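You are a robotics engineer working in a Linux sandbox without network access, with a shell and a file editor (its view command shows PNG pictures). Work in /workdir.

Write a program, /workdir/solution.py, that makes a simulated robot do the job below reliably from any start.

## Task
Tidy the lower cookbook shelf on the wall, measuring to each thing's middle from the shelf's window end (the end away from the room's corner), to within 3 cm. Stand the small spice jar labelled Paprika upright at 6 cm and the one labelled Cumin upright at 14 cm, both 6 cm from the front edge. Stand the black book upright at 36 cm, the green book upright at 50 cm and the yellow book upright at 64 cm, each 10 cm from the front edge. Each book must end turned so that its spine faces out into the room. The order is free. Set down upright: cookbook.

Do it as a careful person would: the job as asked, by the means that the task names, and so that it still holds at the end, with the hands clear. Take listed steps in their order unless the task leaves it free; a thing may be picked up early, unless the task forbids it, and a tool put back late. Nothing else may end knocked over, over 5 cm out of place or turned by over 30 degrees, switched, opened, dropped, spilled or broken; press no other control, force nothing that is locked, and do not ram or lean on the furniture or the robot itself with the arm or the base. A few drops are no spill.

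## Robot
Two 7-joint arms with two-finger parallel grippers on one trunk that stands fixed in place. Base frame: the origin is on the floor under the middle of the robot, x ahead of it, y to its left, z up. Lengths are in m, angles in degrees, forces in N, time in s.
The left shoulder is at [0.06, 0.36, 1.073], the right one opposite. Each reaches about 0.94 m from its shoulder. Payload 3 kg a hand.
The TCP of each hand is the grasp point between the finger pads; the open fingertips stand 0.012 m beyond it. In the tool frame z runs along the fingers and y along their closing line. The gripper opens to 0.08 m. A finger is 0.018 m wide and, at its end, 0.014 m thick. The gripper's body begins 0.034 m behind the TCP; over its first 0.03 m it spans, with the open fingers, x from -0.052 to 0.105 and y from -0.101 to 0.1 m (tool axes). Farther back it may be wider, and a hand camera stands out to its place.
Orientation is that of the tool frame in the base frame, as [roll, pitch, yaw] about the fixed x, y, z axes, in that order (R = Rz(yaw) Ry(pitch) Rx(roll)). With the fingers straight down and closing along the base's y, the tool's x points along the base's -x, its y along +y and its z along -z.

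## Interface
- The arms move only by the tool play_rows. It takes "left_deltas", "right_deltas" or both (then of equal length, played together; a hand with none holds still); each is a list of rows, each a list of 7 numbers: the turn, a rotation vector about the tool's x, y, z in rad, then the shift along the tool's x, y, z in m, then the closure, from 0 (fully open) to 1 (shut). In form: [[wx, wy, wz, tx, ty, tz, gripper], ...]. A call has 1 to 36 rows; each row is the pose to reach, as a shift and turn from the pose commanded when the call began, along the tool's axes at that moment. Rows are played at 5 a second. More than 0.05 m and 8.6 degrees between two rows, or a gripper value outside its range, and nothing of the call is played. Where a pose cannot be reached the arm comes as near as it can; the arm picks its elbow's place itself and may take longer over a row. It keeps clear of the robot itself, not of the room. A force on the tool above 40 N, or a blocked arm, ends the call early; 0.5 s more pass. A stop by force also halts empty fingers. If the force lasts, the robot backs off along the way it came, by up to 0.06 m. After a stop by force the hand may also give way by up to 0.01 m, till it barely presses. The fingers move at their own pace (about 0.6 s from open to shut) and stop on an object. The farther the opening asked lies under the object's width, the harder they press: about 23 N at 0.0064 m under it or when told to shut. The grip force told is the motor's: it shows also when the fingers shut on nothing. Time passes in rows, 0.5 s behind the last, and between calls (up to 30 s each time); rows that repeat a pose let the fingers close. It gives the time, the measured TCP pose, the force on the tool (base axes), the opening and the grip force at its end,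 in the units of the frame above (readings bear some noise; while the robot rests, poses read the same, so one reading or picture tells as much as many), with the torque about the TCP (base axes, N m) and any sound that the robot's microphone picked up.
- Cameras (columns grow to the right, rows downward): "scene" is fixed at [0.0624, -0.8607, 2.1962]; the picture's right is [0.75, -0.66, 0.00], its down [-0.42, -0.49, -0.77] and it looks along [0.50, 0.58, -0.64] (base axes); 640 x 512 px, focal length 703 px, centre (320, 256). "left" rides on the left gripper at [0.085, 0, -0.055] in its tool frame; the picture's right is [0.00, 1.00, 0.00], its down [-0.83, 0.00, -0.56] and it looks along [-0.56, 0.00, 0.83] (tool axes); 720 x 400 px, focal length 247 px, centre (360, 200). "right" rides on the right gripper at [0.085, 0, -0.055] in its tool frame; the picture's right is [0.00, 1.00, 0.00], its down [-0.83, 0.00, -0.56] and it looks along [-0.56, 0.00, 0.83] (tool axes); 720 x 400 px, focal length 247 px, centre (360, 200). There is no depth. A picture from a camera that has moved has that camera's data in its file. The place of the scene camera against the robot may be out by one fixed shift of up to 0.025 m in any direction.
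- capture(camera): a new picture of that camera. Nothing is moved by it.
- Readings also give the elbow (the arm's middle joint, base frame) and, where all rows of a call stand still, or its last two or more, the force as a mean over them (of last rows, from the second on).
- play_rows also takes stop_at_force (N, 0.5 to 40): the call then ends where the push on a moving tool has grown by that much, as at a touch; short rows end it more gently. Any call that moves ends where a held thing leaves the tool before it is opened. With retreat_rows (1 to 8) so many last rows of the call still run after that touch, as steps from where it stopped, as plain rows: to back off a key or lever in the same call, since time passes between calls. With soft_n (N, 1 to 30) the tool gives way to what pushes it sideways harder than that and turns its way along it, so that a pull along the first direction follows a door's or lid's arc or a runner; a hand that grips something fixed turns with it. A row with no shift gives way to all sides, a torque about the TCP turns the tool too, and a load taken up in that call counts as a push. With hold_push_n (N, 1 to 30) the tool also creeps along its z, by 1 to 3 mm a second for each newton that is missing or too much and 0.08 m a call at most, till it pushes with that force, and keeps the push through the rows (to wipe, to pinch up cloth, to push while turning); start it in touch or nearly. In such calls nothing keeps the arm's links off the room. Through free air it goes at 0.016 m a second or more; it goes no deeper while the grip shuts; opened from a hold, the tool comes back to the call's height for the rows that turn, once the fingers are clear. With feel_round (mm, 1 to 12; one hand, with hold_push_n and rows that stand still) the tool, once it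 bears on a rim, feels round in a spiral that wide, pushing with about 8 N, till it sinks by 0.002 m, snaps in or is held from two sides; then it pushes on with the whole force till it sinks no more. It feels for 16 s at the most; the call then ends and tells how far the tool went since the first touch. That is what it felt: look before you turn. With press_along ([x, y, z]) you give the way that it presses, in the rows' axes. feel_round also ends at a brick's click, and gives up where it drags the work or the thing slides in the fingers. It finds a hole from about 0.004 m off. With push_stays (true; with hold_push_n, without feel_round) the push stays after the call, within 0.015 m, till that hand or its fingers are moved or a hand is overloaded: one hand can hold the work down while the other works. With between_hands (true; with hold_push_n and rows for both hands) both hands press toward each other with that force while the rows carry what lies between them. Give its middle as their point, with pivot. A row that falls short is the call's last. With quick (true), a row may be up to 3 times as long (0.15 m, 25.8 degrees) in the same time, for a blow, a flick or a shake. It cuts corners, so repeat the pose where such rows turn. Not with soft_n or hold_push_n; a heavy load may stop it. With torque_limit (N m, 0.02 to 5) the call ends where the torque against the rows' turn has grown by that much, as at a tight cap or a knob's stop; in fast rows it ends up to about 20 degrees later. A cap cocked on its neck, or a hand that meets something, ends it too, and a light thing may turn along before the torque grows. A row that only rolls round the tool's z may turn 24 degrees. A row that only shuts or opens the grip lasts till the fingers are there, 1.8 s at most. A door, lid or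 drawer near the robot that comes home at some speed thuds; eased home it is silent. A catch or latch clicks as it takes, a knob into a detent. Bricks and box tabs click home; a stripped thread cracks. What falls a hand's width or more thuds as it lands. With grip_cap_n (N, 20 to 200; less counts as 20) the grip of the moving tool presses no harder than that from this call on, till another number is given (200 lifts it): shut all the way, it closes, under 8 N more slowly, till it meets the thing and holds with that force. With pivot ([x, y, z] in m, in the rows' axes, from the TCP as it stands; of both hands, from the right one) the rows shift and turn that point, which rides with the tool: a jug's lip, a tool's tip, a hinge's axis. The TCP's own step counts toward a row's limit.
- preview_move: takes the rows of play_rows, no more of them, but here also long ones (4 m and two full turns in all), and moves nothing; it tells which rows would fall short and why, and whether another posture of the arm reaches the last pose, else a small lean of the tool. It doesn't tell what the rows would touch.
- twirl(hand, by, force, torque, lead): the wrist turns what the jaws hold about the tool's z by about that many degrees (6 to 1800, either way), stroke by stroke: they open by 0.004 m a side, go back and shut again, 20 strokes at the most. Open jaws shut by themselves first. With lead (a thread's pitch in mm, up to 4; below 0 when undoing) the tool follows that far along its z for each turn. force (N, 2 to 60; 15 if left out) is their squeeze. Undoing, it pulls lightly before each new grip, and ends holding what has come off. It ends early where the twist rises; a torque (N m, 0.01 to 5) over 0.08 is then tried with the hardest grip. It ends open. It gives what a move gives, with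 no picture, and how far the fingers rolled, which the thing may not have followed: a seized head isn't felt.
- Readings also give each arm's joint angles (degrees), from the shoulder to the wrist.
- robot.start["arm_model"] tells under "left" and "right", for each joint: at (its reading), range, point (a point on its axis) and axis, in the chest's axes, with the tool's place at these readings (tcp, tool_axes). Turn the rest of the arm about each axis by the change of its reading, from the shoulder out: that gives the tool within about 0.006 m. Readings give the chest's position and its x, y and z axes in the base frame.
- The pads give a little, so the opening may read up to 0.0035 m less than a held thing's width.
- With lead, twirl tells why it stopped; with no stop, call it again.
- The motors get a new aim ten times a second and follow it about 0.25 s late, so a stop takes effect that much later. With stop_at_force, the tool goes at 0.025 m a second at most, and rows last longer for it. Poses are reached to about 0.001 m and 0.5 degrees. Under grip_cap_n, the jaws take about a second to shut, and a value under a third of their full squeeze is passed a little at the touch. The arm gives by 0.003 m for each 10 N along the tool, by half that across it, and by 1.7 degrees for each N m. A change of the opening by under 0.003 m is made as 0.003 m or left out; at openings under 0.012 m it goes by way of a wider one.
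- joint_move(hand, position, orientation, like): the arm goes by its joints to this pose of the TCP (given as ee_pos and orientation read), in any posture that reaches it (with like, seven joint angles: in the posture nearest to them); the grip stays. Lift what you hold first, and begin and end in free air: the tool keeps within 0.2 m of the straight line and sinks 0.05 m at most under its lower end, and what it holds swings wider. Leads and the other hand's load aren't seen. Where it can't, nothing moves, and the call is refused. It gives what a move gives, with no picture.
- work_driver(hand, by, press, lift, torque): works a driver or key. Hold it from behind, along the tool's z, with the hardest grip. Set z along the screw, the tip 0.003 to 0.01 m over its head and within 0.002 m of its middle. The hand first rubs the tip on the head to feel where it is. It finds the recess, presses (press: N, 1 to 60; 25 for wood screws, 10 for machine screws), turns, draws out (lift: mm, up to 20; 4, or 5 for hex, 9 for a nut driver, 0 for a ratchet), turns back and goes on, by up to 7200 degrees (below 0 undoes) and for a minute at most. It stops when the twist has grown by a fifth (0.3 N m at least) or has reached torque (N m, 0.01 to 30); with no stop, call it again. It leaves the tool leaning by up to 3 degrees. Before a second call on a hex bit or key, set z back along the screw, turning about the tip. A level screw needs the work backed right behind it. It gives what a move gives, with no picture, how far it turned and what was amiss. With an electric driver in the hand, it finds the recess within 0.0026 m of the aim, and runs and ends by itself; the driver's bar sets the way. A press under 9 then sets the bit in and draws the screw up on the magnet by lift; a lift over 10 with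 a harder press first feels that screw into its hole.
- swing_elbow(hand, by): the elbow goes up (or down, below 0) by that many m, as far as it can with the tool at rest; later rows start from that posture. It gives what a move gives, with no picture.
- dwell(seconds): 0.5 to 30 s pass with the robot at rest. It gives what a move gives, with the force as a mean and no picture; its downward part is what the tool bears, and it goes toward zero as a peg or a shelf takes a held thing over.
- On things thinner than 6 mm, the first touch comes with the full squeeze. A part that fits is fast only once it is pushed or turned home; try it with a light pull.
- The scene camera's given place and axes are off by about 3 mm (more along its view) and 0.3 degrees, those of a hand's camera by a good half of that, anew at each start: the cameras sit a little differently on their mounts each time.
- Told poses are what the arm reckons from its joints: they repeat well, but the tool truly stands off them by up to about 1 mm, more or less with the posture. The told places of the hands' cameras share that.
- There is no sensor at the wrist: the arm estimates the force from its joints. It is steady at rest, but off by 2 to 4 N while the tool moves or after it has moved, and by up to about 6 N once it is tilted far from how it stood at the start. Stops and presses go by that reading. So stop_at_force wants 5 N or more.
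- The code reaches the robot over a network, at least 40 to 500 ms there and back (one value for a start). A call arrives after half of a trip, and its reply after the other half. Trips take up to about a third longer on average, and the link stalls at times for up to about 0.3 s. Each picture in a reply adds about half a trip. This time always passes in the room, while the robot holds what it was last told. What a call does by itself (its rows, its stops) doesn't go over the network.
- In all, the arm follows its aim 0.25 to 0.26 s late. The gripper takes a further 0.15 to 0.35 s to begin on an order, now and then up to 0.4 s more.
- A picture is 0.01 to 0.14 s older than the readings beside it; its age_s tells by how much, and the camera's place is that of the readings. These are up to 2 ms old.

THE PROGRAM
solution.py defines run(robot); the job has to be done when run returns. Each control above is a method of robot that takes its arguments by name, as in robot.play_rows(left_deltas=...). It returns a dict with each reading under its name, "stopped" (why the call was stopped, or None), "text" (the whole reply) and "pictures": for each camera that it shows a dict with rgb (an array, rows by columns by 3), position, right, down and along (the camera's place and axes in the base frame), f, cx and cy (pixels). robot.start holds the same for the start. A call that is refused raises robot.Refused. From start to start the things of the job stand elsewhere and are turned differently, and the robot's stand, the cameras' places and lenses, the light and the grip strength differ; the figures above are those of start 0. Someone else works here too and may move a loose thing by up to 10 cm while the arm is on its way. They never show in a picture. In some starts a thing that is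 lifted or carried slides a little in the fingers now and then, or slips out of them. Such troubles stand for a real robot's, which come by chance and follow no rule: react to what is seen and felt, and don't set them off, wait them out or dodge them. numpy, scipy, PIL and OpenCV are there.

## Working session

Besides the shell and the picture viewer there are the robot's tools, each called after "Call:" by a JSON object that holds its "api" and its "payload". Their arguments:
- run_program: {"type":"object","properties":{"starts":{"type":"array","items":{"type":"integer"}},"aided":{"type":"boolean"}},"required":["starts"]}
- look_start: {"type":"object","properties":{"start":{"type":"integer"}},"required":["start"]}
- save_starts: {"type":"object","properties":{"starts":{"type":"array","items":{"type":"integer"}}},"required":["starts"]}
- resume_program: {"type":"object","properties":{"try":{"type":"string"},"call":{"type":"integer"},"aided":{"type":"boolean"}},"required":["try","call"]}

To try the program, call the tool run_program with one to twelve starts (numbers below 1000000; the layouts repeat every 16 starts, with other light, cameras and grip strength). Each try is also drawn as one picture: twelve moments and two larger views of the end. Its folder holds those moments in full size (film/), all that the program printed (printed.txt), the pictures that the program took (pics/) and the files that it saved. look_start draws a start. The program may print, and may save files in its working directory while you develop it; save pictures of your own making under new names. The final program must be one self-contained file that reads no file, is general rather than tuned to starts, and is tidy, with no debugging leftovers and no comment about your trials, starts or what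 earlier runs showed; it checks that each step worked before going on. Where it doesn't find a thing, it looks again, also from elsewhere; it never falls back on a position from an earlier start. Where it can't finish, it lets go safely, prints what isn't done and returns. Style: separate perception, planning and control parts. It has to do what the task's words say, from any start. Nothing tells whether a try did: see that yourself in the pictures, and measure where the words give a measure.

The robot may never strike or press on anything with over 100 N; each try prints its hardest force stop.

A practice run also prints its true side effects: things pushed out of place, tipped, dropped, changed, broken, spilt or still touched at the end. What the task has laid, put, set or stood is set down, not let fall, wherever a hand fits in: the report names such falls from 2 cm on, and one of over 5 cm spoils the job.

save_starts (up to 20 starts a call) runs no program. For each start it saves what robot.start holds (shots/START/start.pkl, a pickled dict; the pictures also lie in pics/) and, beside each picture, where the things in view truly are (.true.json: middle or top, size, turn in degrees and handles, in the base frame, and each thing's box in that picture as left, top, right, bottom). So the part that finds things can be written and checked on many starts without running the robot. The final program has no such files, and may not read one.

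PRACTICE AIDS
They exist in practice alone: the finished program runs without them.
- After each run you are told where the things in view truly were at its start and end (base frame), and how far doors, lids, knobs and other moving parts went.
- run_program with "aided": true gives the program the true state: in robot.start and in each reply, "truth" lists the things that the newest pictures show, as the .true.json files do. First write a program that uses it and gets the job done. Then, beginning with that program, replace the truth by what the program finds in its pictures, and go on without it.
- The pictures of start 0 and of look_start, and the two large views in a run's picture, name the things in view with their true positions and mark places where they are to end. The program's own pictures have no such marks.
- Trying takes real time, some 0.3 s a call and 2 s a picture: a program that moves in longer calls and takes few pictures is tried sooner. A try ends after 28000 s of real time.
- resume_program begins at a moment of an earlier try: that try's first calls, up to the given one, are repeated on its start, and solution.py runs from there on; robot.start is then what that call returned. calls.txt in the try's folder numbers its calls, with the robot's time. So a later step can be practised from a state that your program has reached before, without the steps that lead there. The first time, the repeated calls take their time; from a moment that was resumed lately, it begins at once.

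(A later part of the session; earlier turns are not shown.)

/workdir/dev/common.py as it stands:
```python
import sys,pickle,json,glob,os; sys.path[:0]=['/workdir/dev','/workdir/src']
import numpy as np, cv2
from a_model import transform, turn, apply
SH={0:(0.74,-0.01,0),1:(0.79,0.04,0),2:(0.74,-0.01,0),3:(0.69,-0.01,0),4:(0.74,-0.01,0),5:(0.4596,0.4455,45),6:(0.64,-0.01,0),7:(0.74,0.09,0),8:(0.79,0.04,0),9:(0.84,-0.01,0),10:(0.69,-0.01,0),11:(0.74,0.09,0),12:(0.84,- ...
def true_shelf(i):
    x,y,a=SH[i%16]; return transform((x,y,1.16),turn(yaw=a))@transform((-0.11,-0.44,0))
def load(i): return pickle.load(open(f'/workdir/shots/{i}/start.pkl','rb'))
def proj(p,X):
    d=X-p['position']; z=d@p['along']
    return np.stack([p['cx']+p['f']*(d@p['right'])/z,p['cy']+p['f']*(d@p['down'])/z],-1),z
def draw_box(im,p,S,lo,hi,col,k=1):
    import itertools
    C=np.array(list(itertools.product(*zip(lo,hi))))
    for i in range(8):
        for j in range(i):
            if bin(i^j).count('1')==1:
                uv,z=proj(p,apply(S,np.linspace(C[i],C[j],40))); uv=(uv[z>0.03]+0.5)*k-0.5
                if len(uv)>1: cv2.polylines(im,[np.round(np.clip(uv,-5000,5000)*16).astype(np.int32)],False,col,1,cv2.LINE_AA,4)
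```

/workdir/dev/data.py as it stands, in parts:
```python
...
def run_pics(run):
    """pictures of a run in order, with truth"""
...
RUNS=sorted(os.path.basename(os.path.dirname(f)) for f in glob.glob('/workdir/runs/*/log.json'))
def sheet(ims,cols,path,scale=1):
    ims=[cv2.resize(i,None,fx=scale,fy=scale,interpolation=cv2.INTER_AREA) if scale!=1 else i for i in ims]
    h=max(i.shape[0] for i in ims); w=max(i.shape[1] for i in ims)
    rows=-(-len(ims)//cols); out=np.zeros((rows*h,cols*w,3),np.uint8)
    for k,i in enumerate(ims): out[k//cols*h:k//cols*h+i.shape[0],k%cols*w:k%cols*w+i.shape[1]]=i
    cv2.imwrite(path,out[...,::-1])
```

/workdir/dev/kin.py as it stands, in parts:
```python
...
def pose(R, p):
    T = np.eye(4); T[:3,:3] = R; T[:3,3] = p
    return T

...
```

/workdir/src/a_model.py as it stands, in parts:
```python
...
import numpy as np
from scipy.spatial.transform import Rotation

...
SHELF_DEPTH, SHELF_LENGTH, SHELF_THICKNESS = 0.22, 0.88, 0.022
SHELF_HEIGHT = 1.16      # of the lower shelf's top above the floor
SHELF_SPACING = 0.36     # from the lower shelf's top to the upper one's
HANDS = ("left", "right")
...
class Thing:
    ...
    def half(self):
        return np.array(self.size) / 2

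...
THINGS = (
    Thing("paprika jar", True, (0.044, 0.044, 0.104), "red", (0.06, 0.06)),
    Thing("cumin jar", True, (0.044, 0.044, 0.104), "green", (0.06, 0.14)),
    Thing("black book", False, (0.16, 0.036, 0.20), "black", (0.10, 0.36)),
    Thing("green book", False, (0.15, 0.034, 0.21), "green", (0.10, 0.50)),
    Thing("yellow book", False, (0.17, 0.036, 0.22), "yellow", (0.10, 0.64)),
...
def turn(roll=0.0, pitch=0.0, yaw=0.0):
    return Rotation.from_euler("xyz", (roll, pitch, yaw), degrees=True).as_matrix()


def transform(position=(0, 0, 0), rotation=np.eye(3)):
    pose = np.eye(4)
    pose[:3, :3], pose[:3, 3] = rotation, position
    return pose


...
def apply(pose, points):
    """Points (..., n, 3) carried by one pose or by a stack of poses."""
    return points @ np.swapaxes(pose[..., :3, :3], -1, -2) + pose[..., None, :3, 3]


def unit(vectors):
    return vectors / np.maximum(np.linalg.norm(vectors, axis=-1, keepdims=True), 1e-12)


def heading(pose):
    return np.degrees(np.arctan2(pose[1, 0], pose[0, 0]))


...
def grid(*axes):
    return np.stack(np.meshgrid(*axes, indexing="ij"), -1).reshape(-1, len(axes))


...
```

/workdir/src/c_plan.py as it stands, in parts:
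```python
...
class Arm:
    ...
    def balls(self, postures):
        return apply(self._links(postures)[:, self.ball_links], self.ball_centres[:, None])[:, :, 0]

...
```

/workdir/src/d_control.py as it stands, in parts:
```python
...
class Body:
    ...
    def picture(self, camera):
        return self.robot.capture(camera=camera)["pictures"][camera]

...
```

View /workdir/view/a.png

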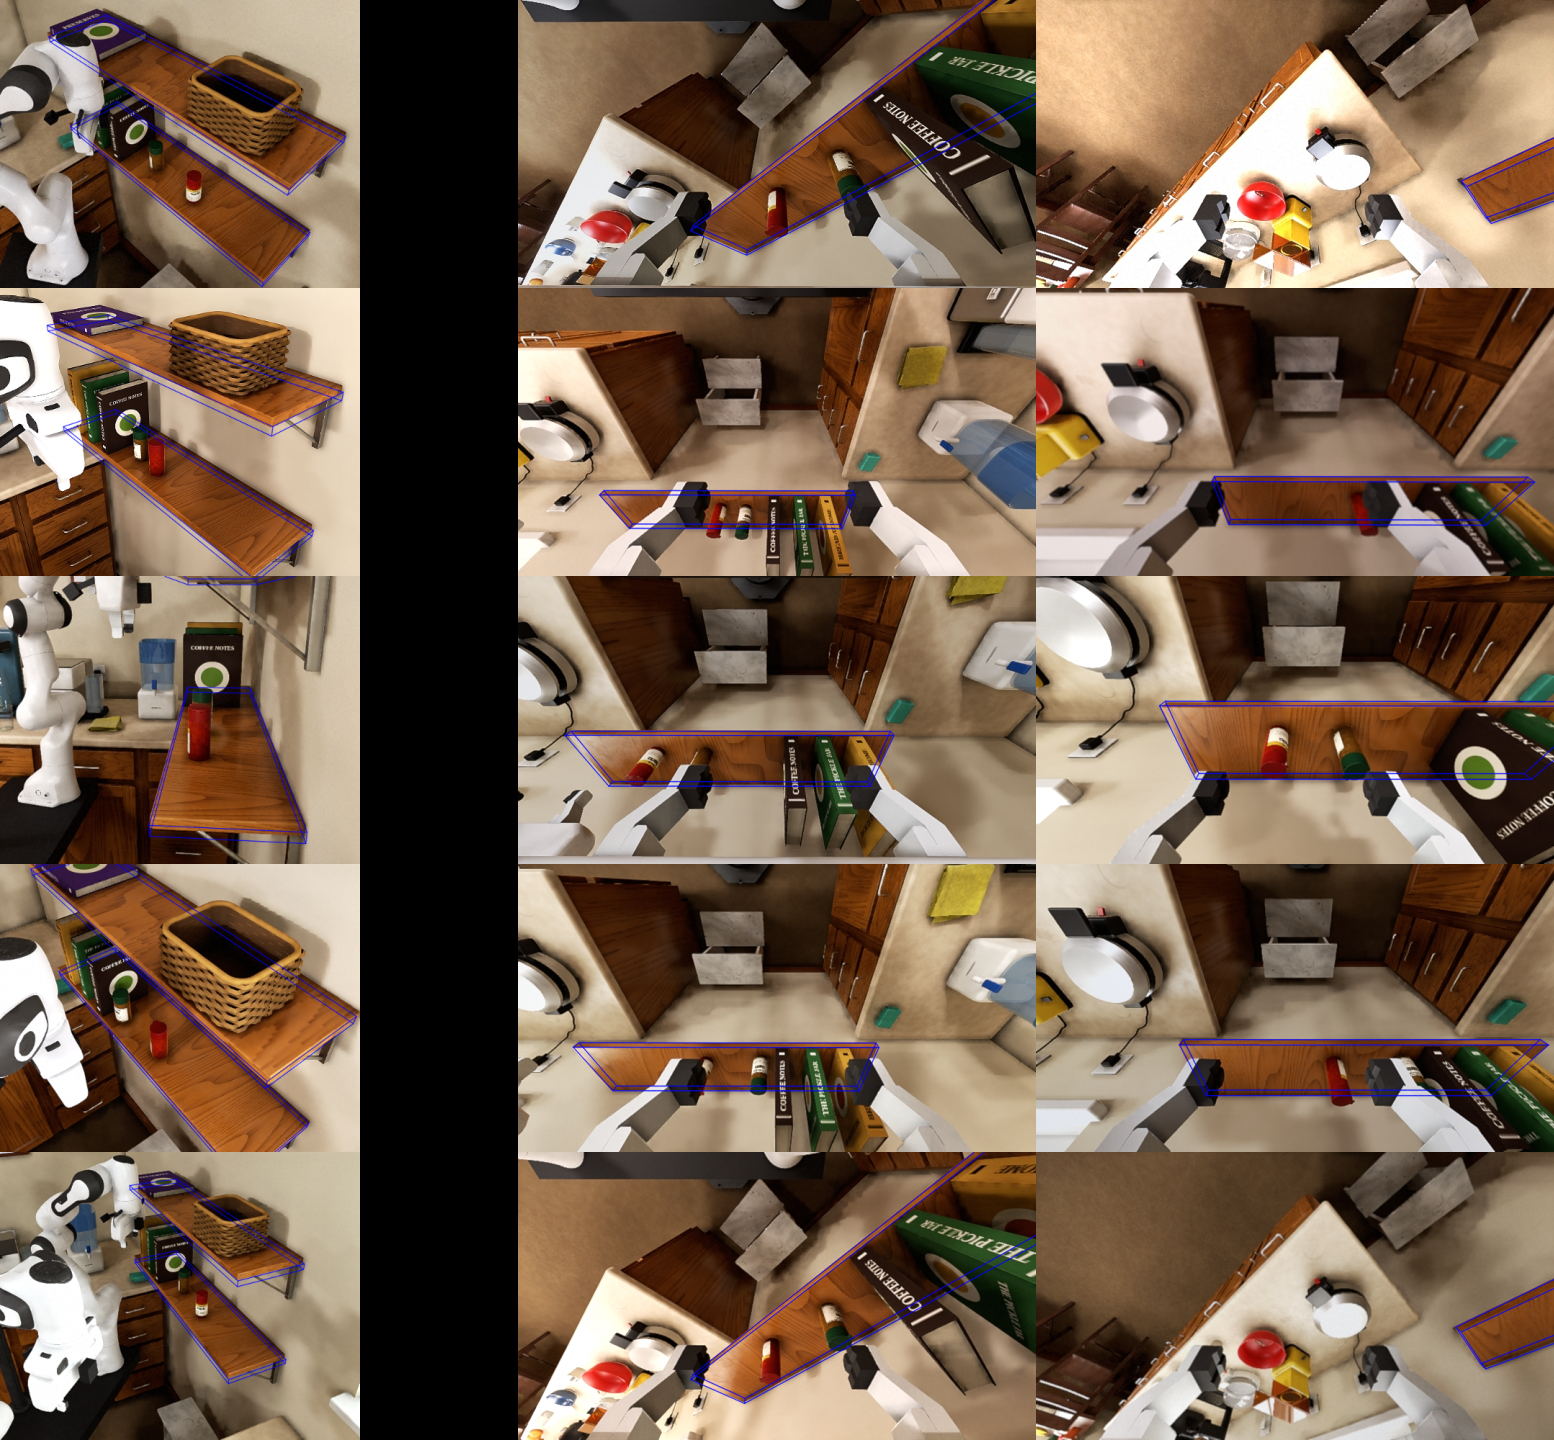

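```bash
cd /workdir; cat > src/b_see.py <<'EOF'
# ======================================================================================
# Perception
# ======================================================================================

# How well each colour goes with each kind of surface, from 0 (if not named) to 1.
SURFACES = {
    "room": {"pale": 0.9, "wood": 0.7, "black": 0.5, "yellow": 0.3, "green": 0.1, "red": 0.2},
    "wall": {"pale": 1.0, "black": 0.4, "wood": 0.2, "yellow": 0.2},
    "board": {"wood": 1.0, "black": 0.4, "red": 0.1, "yellow": 0.1},
    "pages": {"pale": 1.0, "black": 0.5, "green": 0.4, "yellow": 0.5, "wood": 0.2},
    "black cover": {"black": 1.0, "pale": 0.3, "green": 0.3},
    "green cover": {"green": 1.0, "black": 0.4, "pale": 0.3, "yellow": 0.3},
    "yellow cover": {"yellow": 1.0, "black": 0.3, "pale": 0.3, "wood": 0.3, "red": 0.3},
    "red lid": {"red": 1.0, "black": 0.2},
    "green lid": {"green": 1.0, "black": 0.3},
    "red glass": {"red": 1.0, "pale": 0.8, "yellow": 0.6, "wood": 0.4, "black": 0.4},
    "green glass": {"wood": 0.9, "pale": 0.9, "yellow": 0.8, "black": 0.5},
}
LID_HEIGHT = 0.026


def colour_shares(rgb):
    """How much each pixel looks like each colour, from 0 to 1. Ratios make it proof against shade."""
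    def ramp(value, none, full):
        return np.clip((value - none) / (full - none), 0, 1)

    r, g, b = cv2.split(np.log(cv2.GaussianBlur(rgb.astype(np.float32), (0, 0), 0.7) + 8))
    warm, sunny = r - g, g - b
    green, red = ramp(warm, 0.02, -0.18), ramp(warm - sunny, 0.3, 0.7)
    vivid, dark = ramp(sunny, 0.3, 0.6), ramp(np.maximum(r, g), 4.7, 4.1)
    orange = ramp(warm - 0.29 * sunny, 0.14, 0.24)
    rest = (1 - green) * (1 - red)
    return {"green": green, "red": red, "wood": rest * vivid * orange, "yellow": rest * vivid * (1 - orange),
            "black": rest * (1 - vivid) * dark, "pale": rest * (1 - vivid) * (1 - dark)}


def prism(outline, bottom, top):
    """The sides and the top of an upright prism, as quads that run anticlockwise seen from outside."""
    low, high = (np.column_stack([outline, np.full(len(outline), z)]) for z in (bottom, top))
    sides = np.stack([low, np.roll(low, -1, 0), np.roll(high, -1, 0), high], 1)
    return sides, np.array([high[[i, i + 1, -i - 2, -i - 1]] for i in range(len(outline) // 2 - 1)])


def block(low, high):
    (x0, y0, z0), (x1, y1, z1) = low, high
    return prism([(x0, y0), (x1, y0), (x1, y1), (x0, y1)], z0, z1)


def surfaces(thing):
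    """A thing's quads in its own frame, by kind of surface. The most telling kind comes first."""
    if not thing.is_jar:
        sides, top = block(-thing.half, thing.half)
        return {f"{thing.colour} cover": sides[[0, 2, 3]], "pages": np.vstack([top, sides[[1]]])}
    angles = np.linspace(0, 2 * np.pi, 10, endpoint=False)
    ring, top = thing.half[0] * np.column_stack([np.cos(angles), np.sin(angles)]), thing.half[2]
    return {f"{thing.colour} lid": np.vstack(prism(ring, top - LID_HEIGHT, top)),
            f"{thing.colour} glass": prism(ring, -top, top - LID_HEIGHT)[0]}


BOARD_QUADS = np.vstack(block((0, 0, -SHELF_THICKNESS), (SHELF_DEPTH, SHELF_LENGTH, 0)))
WALL_QUADS = block((SHELF_DEPTH, -0.2, 0), (1, SHELF_LENGTH + 0.2, 0.3))[0][[3]]


class View:
    """One picture. Quads and points are given to it in the base frame."""

    def __init__(self, picture, balls):
        self.height, self.width = picture["rgb"].shape[:2]
        self.eye = np.array(picture["position"])
        self.axes = np.array([picture[name] for name in ("right", "down", "along")])
        self.focal, self.centre = picture["f"], np.array([picture["cx"], picture["cy"]])
        self.shares = colour_shares(picture["rgb"])
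        self.fits = {name: sum(weight * self.shares[colour] for colour, weight in colours.items())
                     for name, colours in SURFACES.items()}
        self.clear = self._clear_of(balls)

    def _clear_of(self, balls):
        """1 where none of the balls (x, y, z, radius) that cover the robot is in the way."""
        rows, columns = self.height // 4, self.width // 4
        pixels = 4 * grid(np.arange(rows), np.arange(columns))[:, ::-1] + 2
        rays = unit(np.column_stack([(pixels - self.centre) / self.focal, np.ones(len(pixels))])) @ self.axes
        offsets = balls[:, :3] - self.eye
        ranges = np.linalg.norm(offsets, axis=1)
        outside = ranges > balls[:, 3]
        margins = (np.arccos(np.clip(rays @ unit(offsets[outside]).T, -1, 1))
                   - np.arcsin(balls[outside, 3] / ranges[outside])).min(1, initial=1.0)
        return (cv2.resize(margins.reshape(rows, columns), (self.width, self.height)) > 0).astype(np.float32)

    def sample(self, image, points):
        """The image's values where the points appear, 0 for those out of view."""
        local = (points - self.eye) @ self.axes.T
        column, row = np.moveaxis(local[..., :2] / np.maximum(local[..., 2:], 1e-3) * self.focal + self.centre, -1, 0)
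        inside = (column >= 0) & (column < self.width) & (row >= 0) & (row < self.height)
        return inside * image[(row * inside).astype(int), (column * inside).astype(int)]

    def _scanlines(self, quads, most):
        """Cuts the quads that face the camera into level strips: (quad, row, left, right, height)."""
        corners = (quads.reshape(-1, 4, 3) - self.eye) @ self.axes.T
        edges = np.cross(np.roll(corners, -1, 1), corners)
        depths = corners[..., 2]
        rows = corners[..., 1] / np.maximum(depths, 1e-6) * self.focal + self.centre[1]
        before = depths.min(1) > 0
        first = np.clip(np.where(before, rows.min(1), 0), 0, self.height)
        last = np.clip(np.where(before, rows.max(1), self.height), 0, self.height)
        shown = np.flatnonzero(((edges[:, 0] * corners[:, 2]).sum(1) > 0) & (last > first) & (depths.max(1) > 0))
        count = int(min(most, (last - first)[shown].max(initial=0) + 1))
        heights = (last - first)[shown, None] / count
        rows = first[shown, None] + heights * (np.arange(count) + 0.5)
        a, b, c = edges[shown].transpose(2, 1, 0)[..., None]
        crossing = self.centre[0] - (b * (rows - self.centre[1]) + c * self.focal) / np.where(a == 0, -1e-12, a)
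        left = np.clip(np.where(a > 0, crossing, 0).max(0), 0, self.width)
        right = np.clip(np.where(a > 0, self.width, crossing).min(0), left, self.width)
        return shown, rows, left, right, heights

    def mask(self, quads):
        mask = np.zeros((self.height, self.width), np.uint8)
        for rows, left, right in zip(*self._scanlines(quads, self.height)[1:4]):
            outline = np.column_stack([np.append(left, right), np.tile(rows, 2)])[np.tile(right > left, 2)]
            if len(outline):
                cv2.fillConvexPoly(mask, cv2.convexHull(outline.astype(np.int32)), 1)
        return mask > 0

    def tabulate(self, evidence):
        """Running sums along the rows of an image, as total() wants them."""
        return np.pad(np.cumsum(evidence * self.clear, 1, dtype=np.float32), ((0, 0), (1, 0)))

    def total(self, table, quads, most=400):
        """The sum of a tabulated image over the quads, for each of a stack of sets of quads."""
        shown, rows, left, right, heights = self._scanlines(quads, most)
        at_left, at_right = (map_coordinates(table, [rows - 0.5, ends], order=1, mode="nearest")
                             for ends in (left, right))
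        return np.bincount(shown // quads.shape[1], ((at_right - at_left) * heights).sum(1), len(quads))


def placed(poses, quads):
    """The quads at each of a stack of poses."""
    return apply(poses[..., None, :, :], quads)


def upright_poses(settings):
    """Poses for rows of (x, y, z, yaw)."""
    poses = np.tile(np.eye(4), (len(settings), 1, 1))
    poses[:, :3, :3] = Rotation.from_euler("z", settings[:, 3:], degrees=True).as_matrix()
    poses[:, :3, 3] = settings[:, :3]
    return poses


def setting_of(pose):
    return np.append(pose[:3, 3], heading(pose))


def climb(score, setting, steps, halvings):
    """The nearest peak of a score over (x, y, z, yaw), and its height. A step of 0 stays put."""
    moves = grid(*([0, -step, step] if step else [0] for step in steps))
    for _ in range(halvings + 1):
        for _ in range(12):
            scores = score(setting + moves)
            setting = setting + moves[scores.argmax()]
            if scores.argmax() == 0:
                break
        moves = moves / 2
    return setting, scores.max()
EOF
cat > dev/env.py <<'EOF'
import sys; sys.path[:0]=['/workdir/dev','/workdir/src']
from data import *
import time
for f in ('a_model','b_see'):
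    exec(compile(open(f'/workdir/src/{f}.py').read(),f,'exec'))
def tool_of(p):
    R=np.array([p['right'],p['down'],p['along']]).T@np.array([[0,1,0],[-.829,0,-.559],[-.559,0,.829]])
    return transform(p['position']-R@np.array([.085,0,-.055]),R)
def finger_balls(T,w):
    B=np.array([(0,.007,.003,.0155),(0,.015,-.014,.013),(0,.021,-.027,.014),(0,.024,-.04,.021)])
    out=[]
    for s in (1,-1): out.append(np.column_stack([apply(T,(B[:,:3]+(0,w/2,0))*(1,s,1)),B[:,3]]))
    return np.vstack(out)
def true_pose(T,tr):
    c,yaw,tl=tr
    return transform(c+(0,0,T.half[2]-0.049 if T.is_jar else 0),turn(pitch=tl,yaw=0 if T.is_jar else yaw))
def outline(im,mask,col):
    cs,_=cv2.findContours(mask.astype(np.uint8),cv2.RETR_LIST,cv2.CHAIN_APPROX_NONE); cv2.drawContours(im,cs,-1,col,1)
CC={'green':(0,200,0),'red':(255,0,0),'wood':(150,80,30),'yellow':(255,255,0),'black':(0,0,120),'pale':(220,220,220)}
def class_image(v): return sum(v.shares[k][...,None]*np.array(c) for k,c in CC.items()).clip(0,255).astype(np.uint8)
EOF
sed -i 's/^from scipy.spatial.transform import Rotation/from scipy.ndimage import map_coordinates\nfrom scipy.spatial.transform import Rotation/' src/a_model.py
cat > dev/p1.py <<'EOF'
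from env import *
ims=[]
for r,k in (('009_start11',0),('009_start11',11),('009_start11',20),('008_start5',1)):
    p=run_pics(r)[k]; t=time.time(); v=View(p,finger_balls(tool_of(p),p['w'])); t1=time.time()
    im=p['rgb'].copy(); outline(im,v.clear>0,(255,0,255))
    outline(im,v.mask(placed(p['shelf'],BOARD_QUADS)),(0,255,255))
    for T in THINGS:
        for q in surfaces(T).values(): outline(im,v.mask(placed(p['shelf']@true_pose(T,p['truth'][T.name]),q)),(255,255,255))
    print(t1-t,time.time()-t1); ims+=[im,class_image(v)]
sheet(ims,2,'/workdir/view/a.png')
EOF
python3 dev/p1.py
```

```text
0.021883726119995117 0.0067882537841796875
0.008995294570922852 0.0046536922454833984
0.009985923767089844 0.004677772521972656
0.008172035217285156 0.004502058029174805
```

View /workdir/view/a.png

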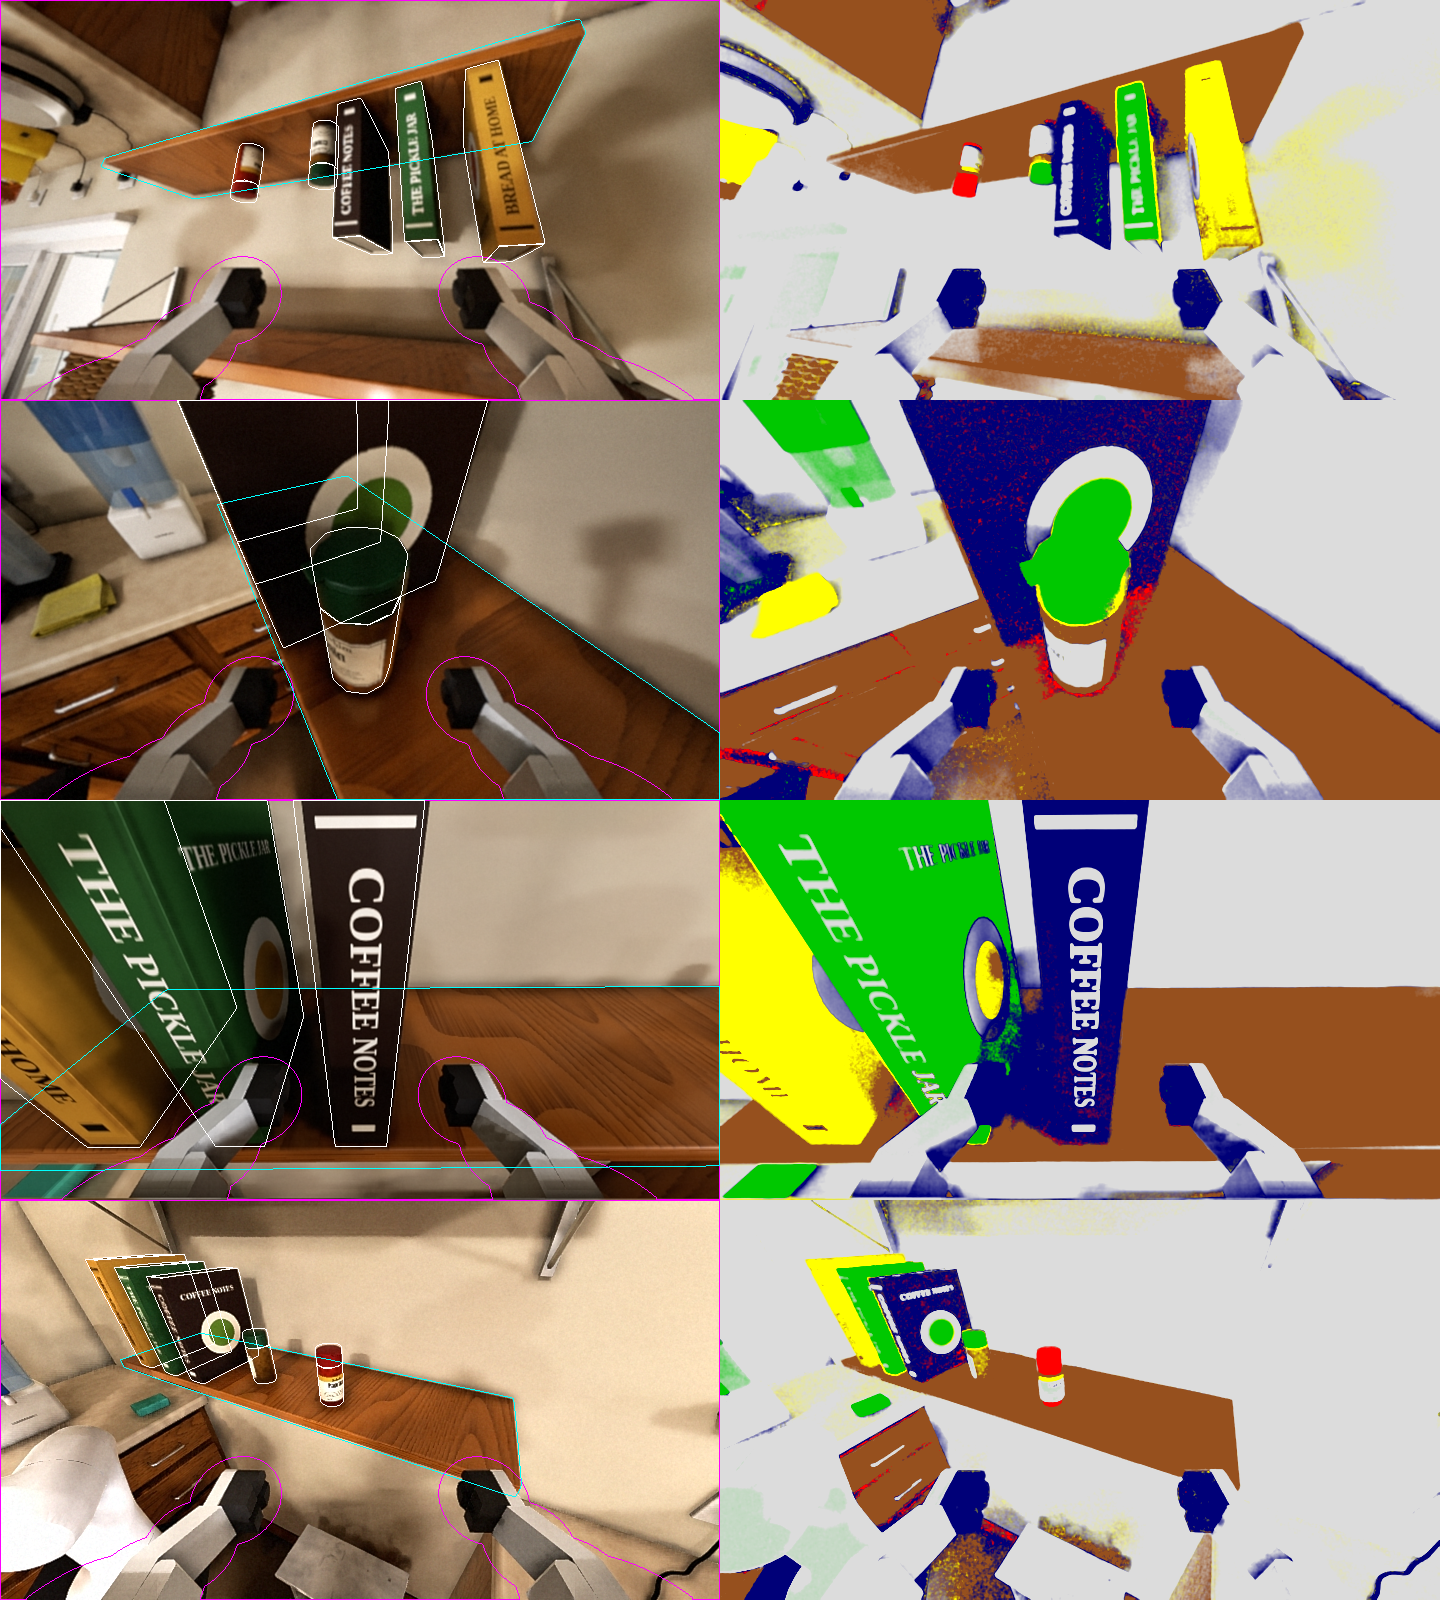

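```bash
cd /workdir; python3 - <<'EOF'
s=open('src/b_see.py').read()
s=s.replace("green, red = ramp(warm, 0.02, -0.18), ramp(warm - sunny, 0.3, 0.7)","green, red = ramp(warm, 0.02, -0.18) * ramp(sunny, 0.0, 0.15), ramp(warm - sunny, 0.4, 0.8)")
s+='''

def search_shelf(views):
    """The pose, among all within reach, at which a wooden board best stands out from pale walls."""
    along = [(x, y, side, 0) for y in np.linspace(0.04, SHELF_LENGTH - 0.04, 9)
             for x, side in ((0, -1), (SHELF_DEPTH, 1))]
    ends = [(x, y, 0, side) for x in np.linspace(0.04, SHELF_DEPTH - 0.04, 5)
            for y, side in ((0, -1), (SHELF_LENGTH, 1))]
    x, y, across, beyond = np.array(along + ends).T
    inner = np.column_stack([x - 0.035 * across, y - 0.035 * beyond, 0 * x])
    outer = np.column_stack([np.minimum(x + 0.045 * across, SHELF_DEPTH), y + 0.045 * beyond, 0.045 * (across > 0)])
    ahead, aside, yaw = grid(np.arange(0.35, 0.95, 0.025), np.arange(-0.9, 0.1, 0.025), np.arange(-75, 76, 3)).T
    cos, sin = np.cos(np.radians(yaw)), np.sin(np.radians(yaw))
    poses = upright_poses(np.column_stack([cos * ahead - sin * aside, sin * ahead + cos * aside,
                                           np.full(len(yaw), SHELF_HEIGHT), yaw]))
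    scores = np.zeros(len(poses))
    for view, height in itertools.product(views, (0, SHELF_SPACING)):
        if view.eye[2] > SHELF_HEIGHT + height + 0.1:
            wood, pale = (cv2.blur(view.shares[colour] * view.clear, (7, 7)) for colour in ("wood", "pale"))
            scores += (view.sample(wood, apply(poses, inner + (0, 0, height)))
                       * view.sample(pale, apply(poses, outer + (0, 0, height)))).mean(1)
    return poses[scores.argmax()]


def fit_shelf(views, pose):
    """The shelf's pose near a guess, and how much of the board there is wood rather than wall."""
    tables = [view.tabulate(view.shares["wood"] - view.shares["pale"]) for view in views]
    middle = transform((SHELF_DEPTH / 2, SHELF_LENGTH / 2, 0))
    quads = BOARD_QUADS - middle[:3, 3]

    def score(settings):
        return sum(view.total(table, placed(upright_poses(settings), quads)) for view, table in zip(views, tables))

    setting, best = climb(score, setting_of(pose @ middle), (0.016, 0.016, 0, 2), 5)
    pose = upright_poses(setting[None])[0] @ np.linalg.inv(middle)
    area = sum(view.total(view.tabulate(view.shares["wood"] + view.shares["pale"]),
                          placed(pose[None], BOARD_QUADS))[0] for view in views)
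    return pose, best / (area + 500)
'''
open('src/b_see.py','w').write(s)
s=open('dev/env.py').read()
s=s.replace("[(0,.007,.003,.0155),(0,.015,-.014,.013),(0,.021,-.027,.014),(0,.024,-.04,.021)]","[(0,.007,.001,.014),(0,.015,-.014,.012),(0,.021,-.027,.013),(0,.024,-.04,.018)]")
s+='''
def start_views(st):
    out=[]
    for c,p in st['pictures'].items():
        B=np.vstack([finger_balls(transform(st[h+'_ee_pos'],turn(*st[h+'_orientation'])),.08) for h in HANDS])
        out.append(View(p,B))
    return out
def shelf_err(S,T):
    d=np.linalg.inv(T)@S; m=apply(d,np.array([[.11,.44,0]]))[0]-(.11,.44,0)
    return np.append(m*1000,heading(d)).round(1)
'''
open('dev/env.py','w').write(s)
EOF
cat > dev/p2.py <<'EOF'
from env import *
for s in list(range(32))+[37,53,69,85]:
    st=load(s); V=start_views(st); t=time.time(); S=search_shelf(V); t1=time.time(); S2,q=fit_shelf(V,S); S3,q3=fit_shelf([v for v,c in zip(V,st['pictures']) if c!='scene'],S)
    print(s,shelf_err(S,true_shelf(s)),shelf_err(S2,true_shelf(s)),'%.2f'%q,shelf_err(S3,true_shelf(s)),'%.2f'%q3,'%.1f %.1f'%(t1-t,time.time()-t1))
for r in RUNS[1:]:
    P=run_pics(r); V=[View(p,finger_balls(tool_of(p),p['w'])) for p in P[:2]]
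    S,q=fit_shelf(V,P[0]['shelf']@transform((.02,-.02,0),turn(yaw=2))); print(r,shelf_err(S,P[0]['shelf']),q)
EOF
python3 dev/p2.py
```

```text
0 [ -2.9 -11.5   0.    3. ] [6.1 4.5 0.  0.3] 0.78 [6.1 3.  0.  0.3] 0.72 0.8 0.1
1 [-5.6 -8.9  0.   3. ] [ 2.4 -3.4  0.  -0.4] 0.70 [ 4.4  1.6  0.  -0.1] 0.69 0.7 0.1
2 [-5.5 38.5  0.   3. ] [11.   4.5  0.   0.3] 0.81 [ 5.5  7.5  0.  -0.1] 0.75 0.7 0.1
3 [-3.8 14.1  0.  -3. ] [  6.2 -13.4   0.   -0.3] 0.73 [ 5.2  2.1  0.  -0. ] 0.80 0.7 0.1
4 [-29.1  12.2   0.    3. ] [-0.1 10.7  0.  -0.2] 0.77 [ 1.4  4.7  0.  -0.2] 0.69 0.7 0.1
5 [19.9 -9.6  0.  -3. ] [3.3 4.9 0.  0.6] 0.79 [1.5 4.6 0.  0.2] 0.79 0.7 0.2
6 [-3.8 16.7  0.  -3. ] [ 5.2 -9.8  0.  -0.1] 0.70 [ 4.7  1.7  0.  -0.1] 0.75 0.7 0.1
7 [ -8.1 -11.6   0.    3. ] [ 8.9  2.9  0.  -0.1] 0.74 [ 7.4  5.4  0.  -0.6] 0.69 0.7 0.1
8 [-6.9 16.1  0.   3. ] [ 9.6 -0.4  0.   0.4] 0.87 [ 7.1  0.1  0.  -0.2] 0.85 0.7 0.1
9 [-4.3 18.7  0.   3. ] [14.2 14.2  0.   0.3] 0.81 [ 7.7 -0.3  0.   0.3] 0.75 0.7 0.1
10 [-4.1 10.9  0.   3. ] [4.4 9.4 0.  0. ] 0.76 [3.9 1.9 0.  0. ] 0.80 0.7 0.1
11 [-30.   0.   0.   0.] [ 8.   7.   0.  -0.2] 0.78 [ 4.   7.   0.  -0.2] 0.73 0.7 0.1
12 [-4.3 18.7  0.   3. ] [5.2 2.2 0.  0.1] 0.82 [ 6.7  6.7  0.  -0.2] 0.78 0.7 0.1
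13 [-5.3 33.2  0.   3. ] [8.7 2.2 0.  0.8] 0.78 [3.2 5.2 0.  0.1] 0.73 0.7 0.1
14 [-4.2 13.5  0.   3. ] [7.8 6.  0.  0.3] 0.82 [6.3 3.  0.  0.1] 0.71 0.7 0.1
15 [-30.  25.   0.   0.] [ 2.5  8.5  0.  -0.3] 0.80 [ 1.5 -3.   0.  -0.3] 0.77 0.6 0.1
16 [-5.  0.  0.  0.] [ 6.   3.   0.  -0.8] 0.69 [ 2.5  2.5  0.  -0.2] 0.65 0.6 0.1
17 [-6.9 16.1  0.   3. ] [12.6  4.1  0.  -0.2] 0.74 [ 3.1  6.1  0.  -0.1] 0.71 0.7 0.1
18 [-30.  25.   0.   0.] [ 4.   4.5  0.  -0.1] 0.77 [ 5.  -2.   0.   0.1] 0.77 0.6 0.1
19 [-5. 25.  0.  0.] [ 3.  11.   0.  -0.1] 0.83 [ 3.  -1.5  0.  -0.1] 0.80 0.5 0.1
20 [-29.1  12.2   0.    3. ] [ 5.9  1.2  0.  -0.1] 0.76 [ 4.4  5.7  0.  -0.1] 0.70 0.6 0.1
21 [21.2 15.4  0.  -3. ] [ 1.7  5.8  0.  -0. ] 0.75 [ 1.4  0.5  0.  -0.1] 0.74 0.7 0.1
22 [-2.2 16.7  0.   6. ] [ 1.3 13.7  0.   0. ] 0.74 [ 3.3 14.2  0.   0. ] 0.61 0.5 0.1
23 [ -8.1 -11.6   0.    3. ] [6.9 0.9 0.  0.3] 0.68 [ 4.4  2.9  0.  -0.1] 0.73 0.7 0.1
24 [-6.9 16.1  0.   3. ] [ 5.6 -0.4  0.  -0.2] 0.69 [ 3.6  8.1  0.  -0.2] 0.70 0.7 0.1
25 [-4.3 18.7  0.   3. ] [ 2.2  9.7  0.  -0.6] 0.83 [5.2 2.7 0.  0. ] 0.74 0.6 0.1
26 [-4.1 10.9  0.   3. ] [5.9 8.4 0.  0.3] 0.84 [ 4.4  7.9  0.  -0.1] 0.76 0.6 0.1
27 [-9.4 13.4  0.   3. ] [6.1 1.4 0.  0.1] 0.81 [5.6 1.4 0.  0.1] 0.71 0.7 0.1
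28 [-3.  -6.2  0.   3. ] [ 5.  12.8  0.   0. ] 0.78 [4.5 6.3 0.  0. ] 0.70 0.7 0.1
29 [ -2.7 -16.7   0.    3. ] [1.8 8.8 0.  0.1] 0.72 [ 0.8 -3.2  0.   0.1] 0.74 0.7 0.1
30 [-4.2 13.5  0.   3. ] [5.3 7.  0.  0.2] 0.80 [ 3.8  3.   0.  -0.1] 0.68 0.7 0.1
31 [-4.2 13.5  0.   3. ] [3.8 6.5 0.  0.1] 0.77 [2.8 7.5 0.  0.1] 0.76 0.7 0.1
37 [-4.   8.3  0.   3. ] [ 3.4 18.5  0.   0.5] 0.72 [ 0.9  2.6  0.  -0.1] 0.69 0.7 0.2
53 [19.9 -9.6  0.  -3. ] [6.1 5.6 0.  0.7] 0.79 [3.3 7.7 0.  0.1] 0.75 0.7 0.3
69 [ -2.7 -16.7   0.    3. ] [3.6 1.7 0.  0.4] 0.75 [ 2.2  1.7  0.  -0. ] 0.72 0.7 0.1
85 [-5. -0.  0. -0.] [-5.4  2.4  0.  -0.2] 0.69 [-0.4  1.7  0.  -0. ] 0.62 0.7 0.1
008_start5 [2.8 0.9 0.  0.1] 0.8003155100874138
009_start1 [ 4.1 -0.4  0.  -0.1] 0.7752838167154884
009_start11 [ 2.1  2.1  0.  -0.4] 0.7798477986379114
009_start12 [ 0.1 -1.4  0.   0.1] 0.7790950574861062
009_start2 [4.6 1.6 0.  0.2] 0.766041820250437
009_start3 [ 5.1  0.1  0.  -0.2] 0.8118513238737357
009_start6 [ 7.1 -0.9  0.  -0.1] 0.7754401791578693
```

```bash
cd /workdir; cat > dev/p3.py <<'EOF'
from env import *
D=[]
for r in RUNS[1:]:
    for p in run_pics(r): D.append((p,View(p,finger_balls(tool_of(p),p['w'])))); D[-1][1].fits=None; D[-1][1].shares={k:x.astype(np.float16) for k,x in D[-1][1].shares.items()} ; p['rgb']=None
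    if len(D)>330: break
def scan(name,vals,quads,ev,sel,poses):
    tot=np.zeros(len(vals))
    for p,v in sel:
        tb=v.tabulate(ev(v).astype(np.float32)); s=v.total(tb,np.array([placed(poses(p),quads(x)) for x in vals])); tot+=(s-s.max())/(np.ptp(s)+1)
    print(name,'best %.4f'%vals[tot.argmax()],(tot/len(sel)).round(2))
W=[d for d in D if apply(np.linalg.inv(d[0]['shelf']),d[0]['position'][None])[0][0]<-0.19]; print(len(W))
ev=lambda v:v.shares['wood']-v.shares['pale']
B=lambda lo,hi:np.vstack(block(lo,hi))
scan('thick',np.arange(.012,.028,.001),lambda x:B((0,0,-x),(.22,.88,0)),ev,W,lambda p:p['shelf'])
scan('depth',np.arange(.21,.235,.002),lambda x:B((0,0,-.018),(x,.88,0)),ev,W,lambda p:p['shelf'])
N=[d for d in D if -0.07>apply(np.linalg.inv(d[0]['shelf']),d[0]['position'][None])[0][0]>-0.14]; print(len(N))
scan('thick near',np.arange(.012,.028,.001),lambda x:B((0,0,-x),(.22,.88,0)),ev,N,lambda p:p['shelf'])
scan('depth near',np.arange(.21,.235,.002),lambda x:B((0,0,-.018),(x,.88,0)),ev,N,lambda p:p['shelf'])
ang=np.linspace(0,2*np.pi,16,endpoint=False); ring=np.column_stack([np.cos(ang),np.sin(ang)])
for T in THINGS[:2]:
    sel=[d for d in D if d[0]['gf']<5 and np.linalg.norm(apply(np.linalg.inv(d[0]['shelf']),d[0]['position'][None])[0][:2]-d[0]['truth'][T.name][0][:2])<0.22]; print(T.name,len(sel))
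    ps=lambda p:p['shelf']@transform(p['truth'][T.name][0]-(0,0,.049)); ev=lambda v:2*v.shares[T.colour]-1
    scan('top',np.arange(.095,.112,.001),lambda x:np.vstack(prism(.022*ring,.08,x)),ev,sel,ps)
    scan('bot',np.arange(.064,.092,.002),lambda x:np.vstack(prism(.022*ring,x,.104)),ev,sel,ps)
    scan('r',np.arange(.019,.026,.0005),lambda x:np.vstack(prism(x*ring,.08,.104)),ev,sel,ps)
EOF
python3 dev/p3.py
```

```text
28
thick best 0.0180 [-0.51 -0.4  -0.31 -0.23 -0.17 -0.14 -0.13 -0.16 -0.22 -0.29 -0.38 -0.47
 -0.57 -0.68 -0.79 -0.9 ]
depth best 0.2140 [-0.18 -0.13 -0.1  -0.12 -0.16 -0.22 -0.31 -0.42 -0.53 -0.65 -0.77 -0.88
 -1.  ]
82
thick near best 0.0190 [-0.61 -0.5  -0.4  -0.34 -0.29 -0.27 -0.26 -0.25 -0.25 -0.26 -0.28 -0.31
 -0.35 -0.39 -0.44 -0.49]
depth near best 0.2160 [-0.28 -0.17 -0.11 -0.1  -0.14 -0.22 -0.32 -0.42 -0.53 -0.64 -0.75 -0.87
 -0.98]
paprika jar 35
top best 0.1000 [-0.41 -0.33 -0.25 -0.17 -0.11 -0.07 -0.07 -0.11 -0.17 -0.24 -0.33 -0.43
 -0.53 -0.64 -0.75 -0.86 -0.98]
bot best 0.0640 [-0.11 -0.12 -0.15 -0.19 -0.23 -0.28 -0.33 -0.39 -0.46 -0.53 -0.6  -0.68
 -0.76 -0.85]
r best 0.0215 [-0.4  -0.27 -0.17 -0.11 -0.07 -0.06 -0.07 -0.11 -0.18 -0.29 -0.43 -0.59
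 -0.78 -0.97]
cumin jar 44
top best 0.1010 [-0.45 -0.38 -0.31 -0.23 -0.16 -0.11 -0.1  -0.12 -0.16 -0.22 -0.28 -0.36
 -0.42 -0.5  -0.57 -0.65 -0.74]
bot best 0.0780 [-0.88 -0.76 -0.65 -0.53 -0.41 -0.29 -0.18 -0.12 -0.13 -0.2  -0.28 -0.37
 -0.46 -0.57]
r best 0.0215 [-0.24 -0.17 -0.11 -0.07 -0.05 -0.04 -0.06 -0.1  -0.16 -0.27 -0.4  -0.55
 -0.71 -0.89]
```

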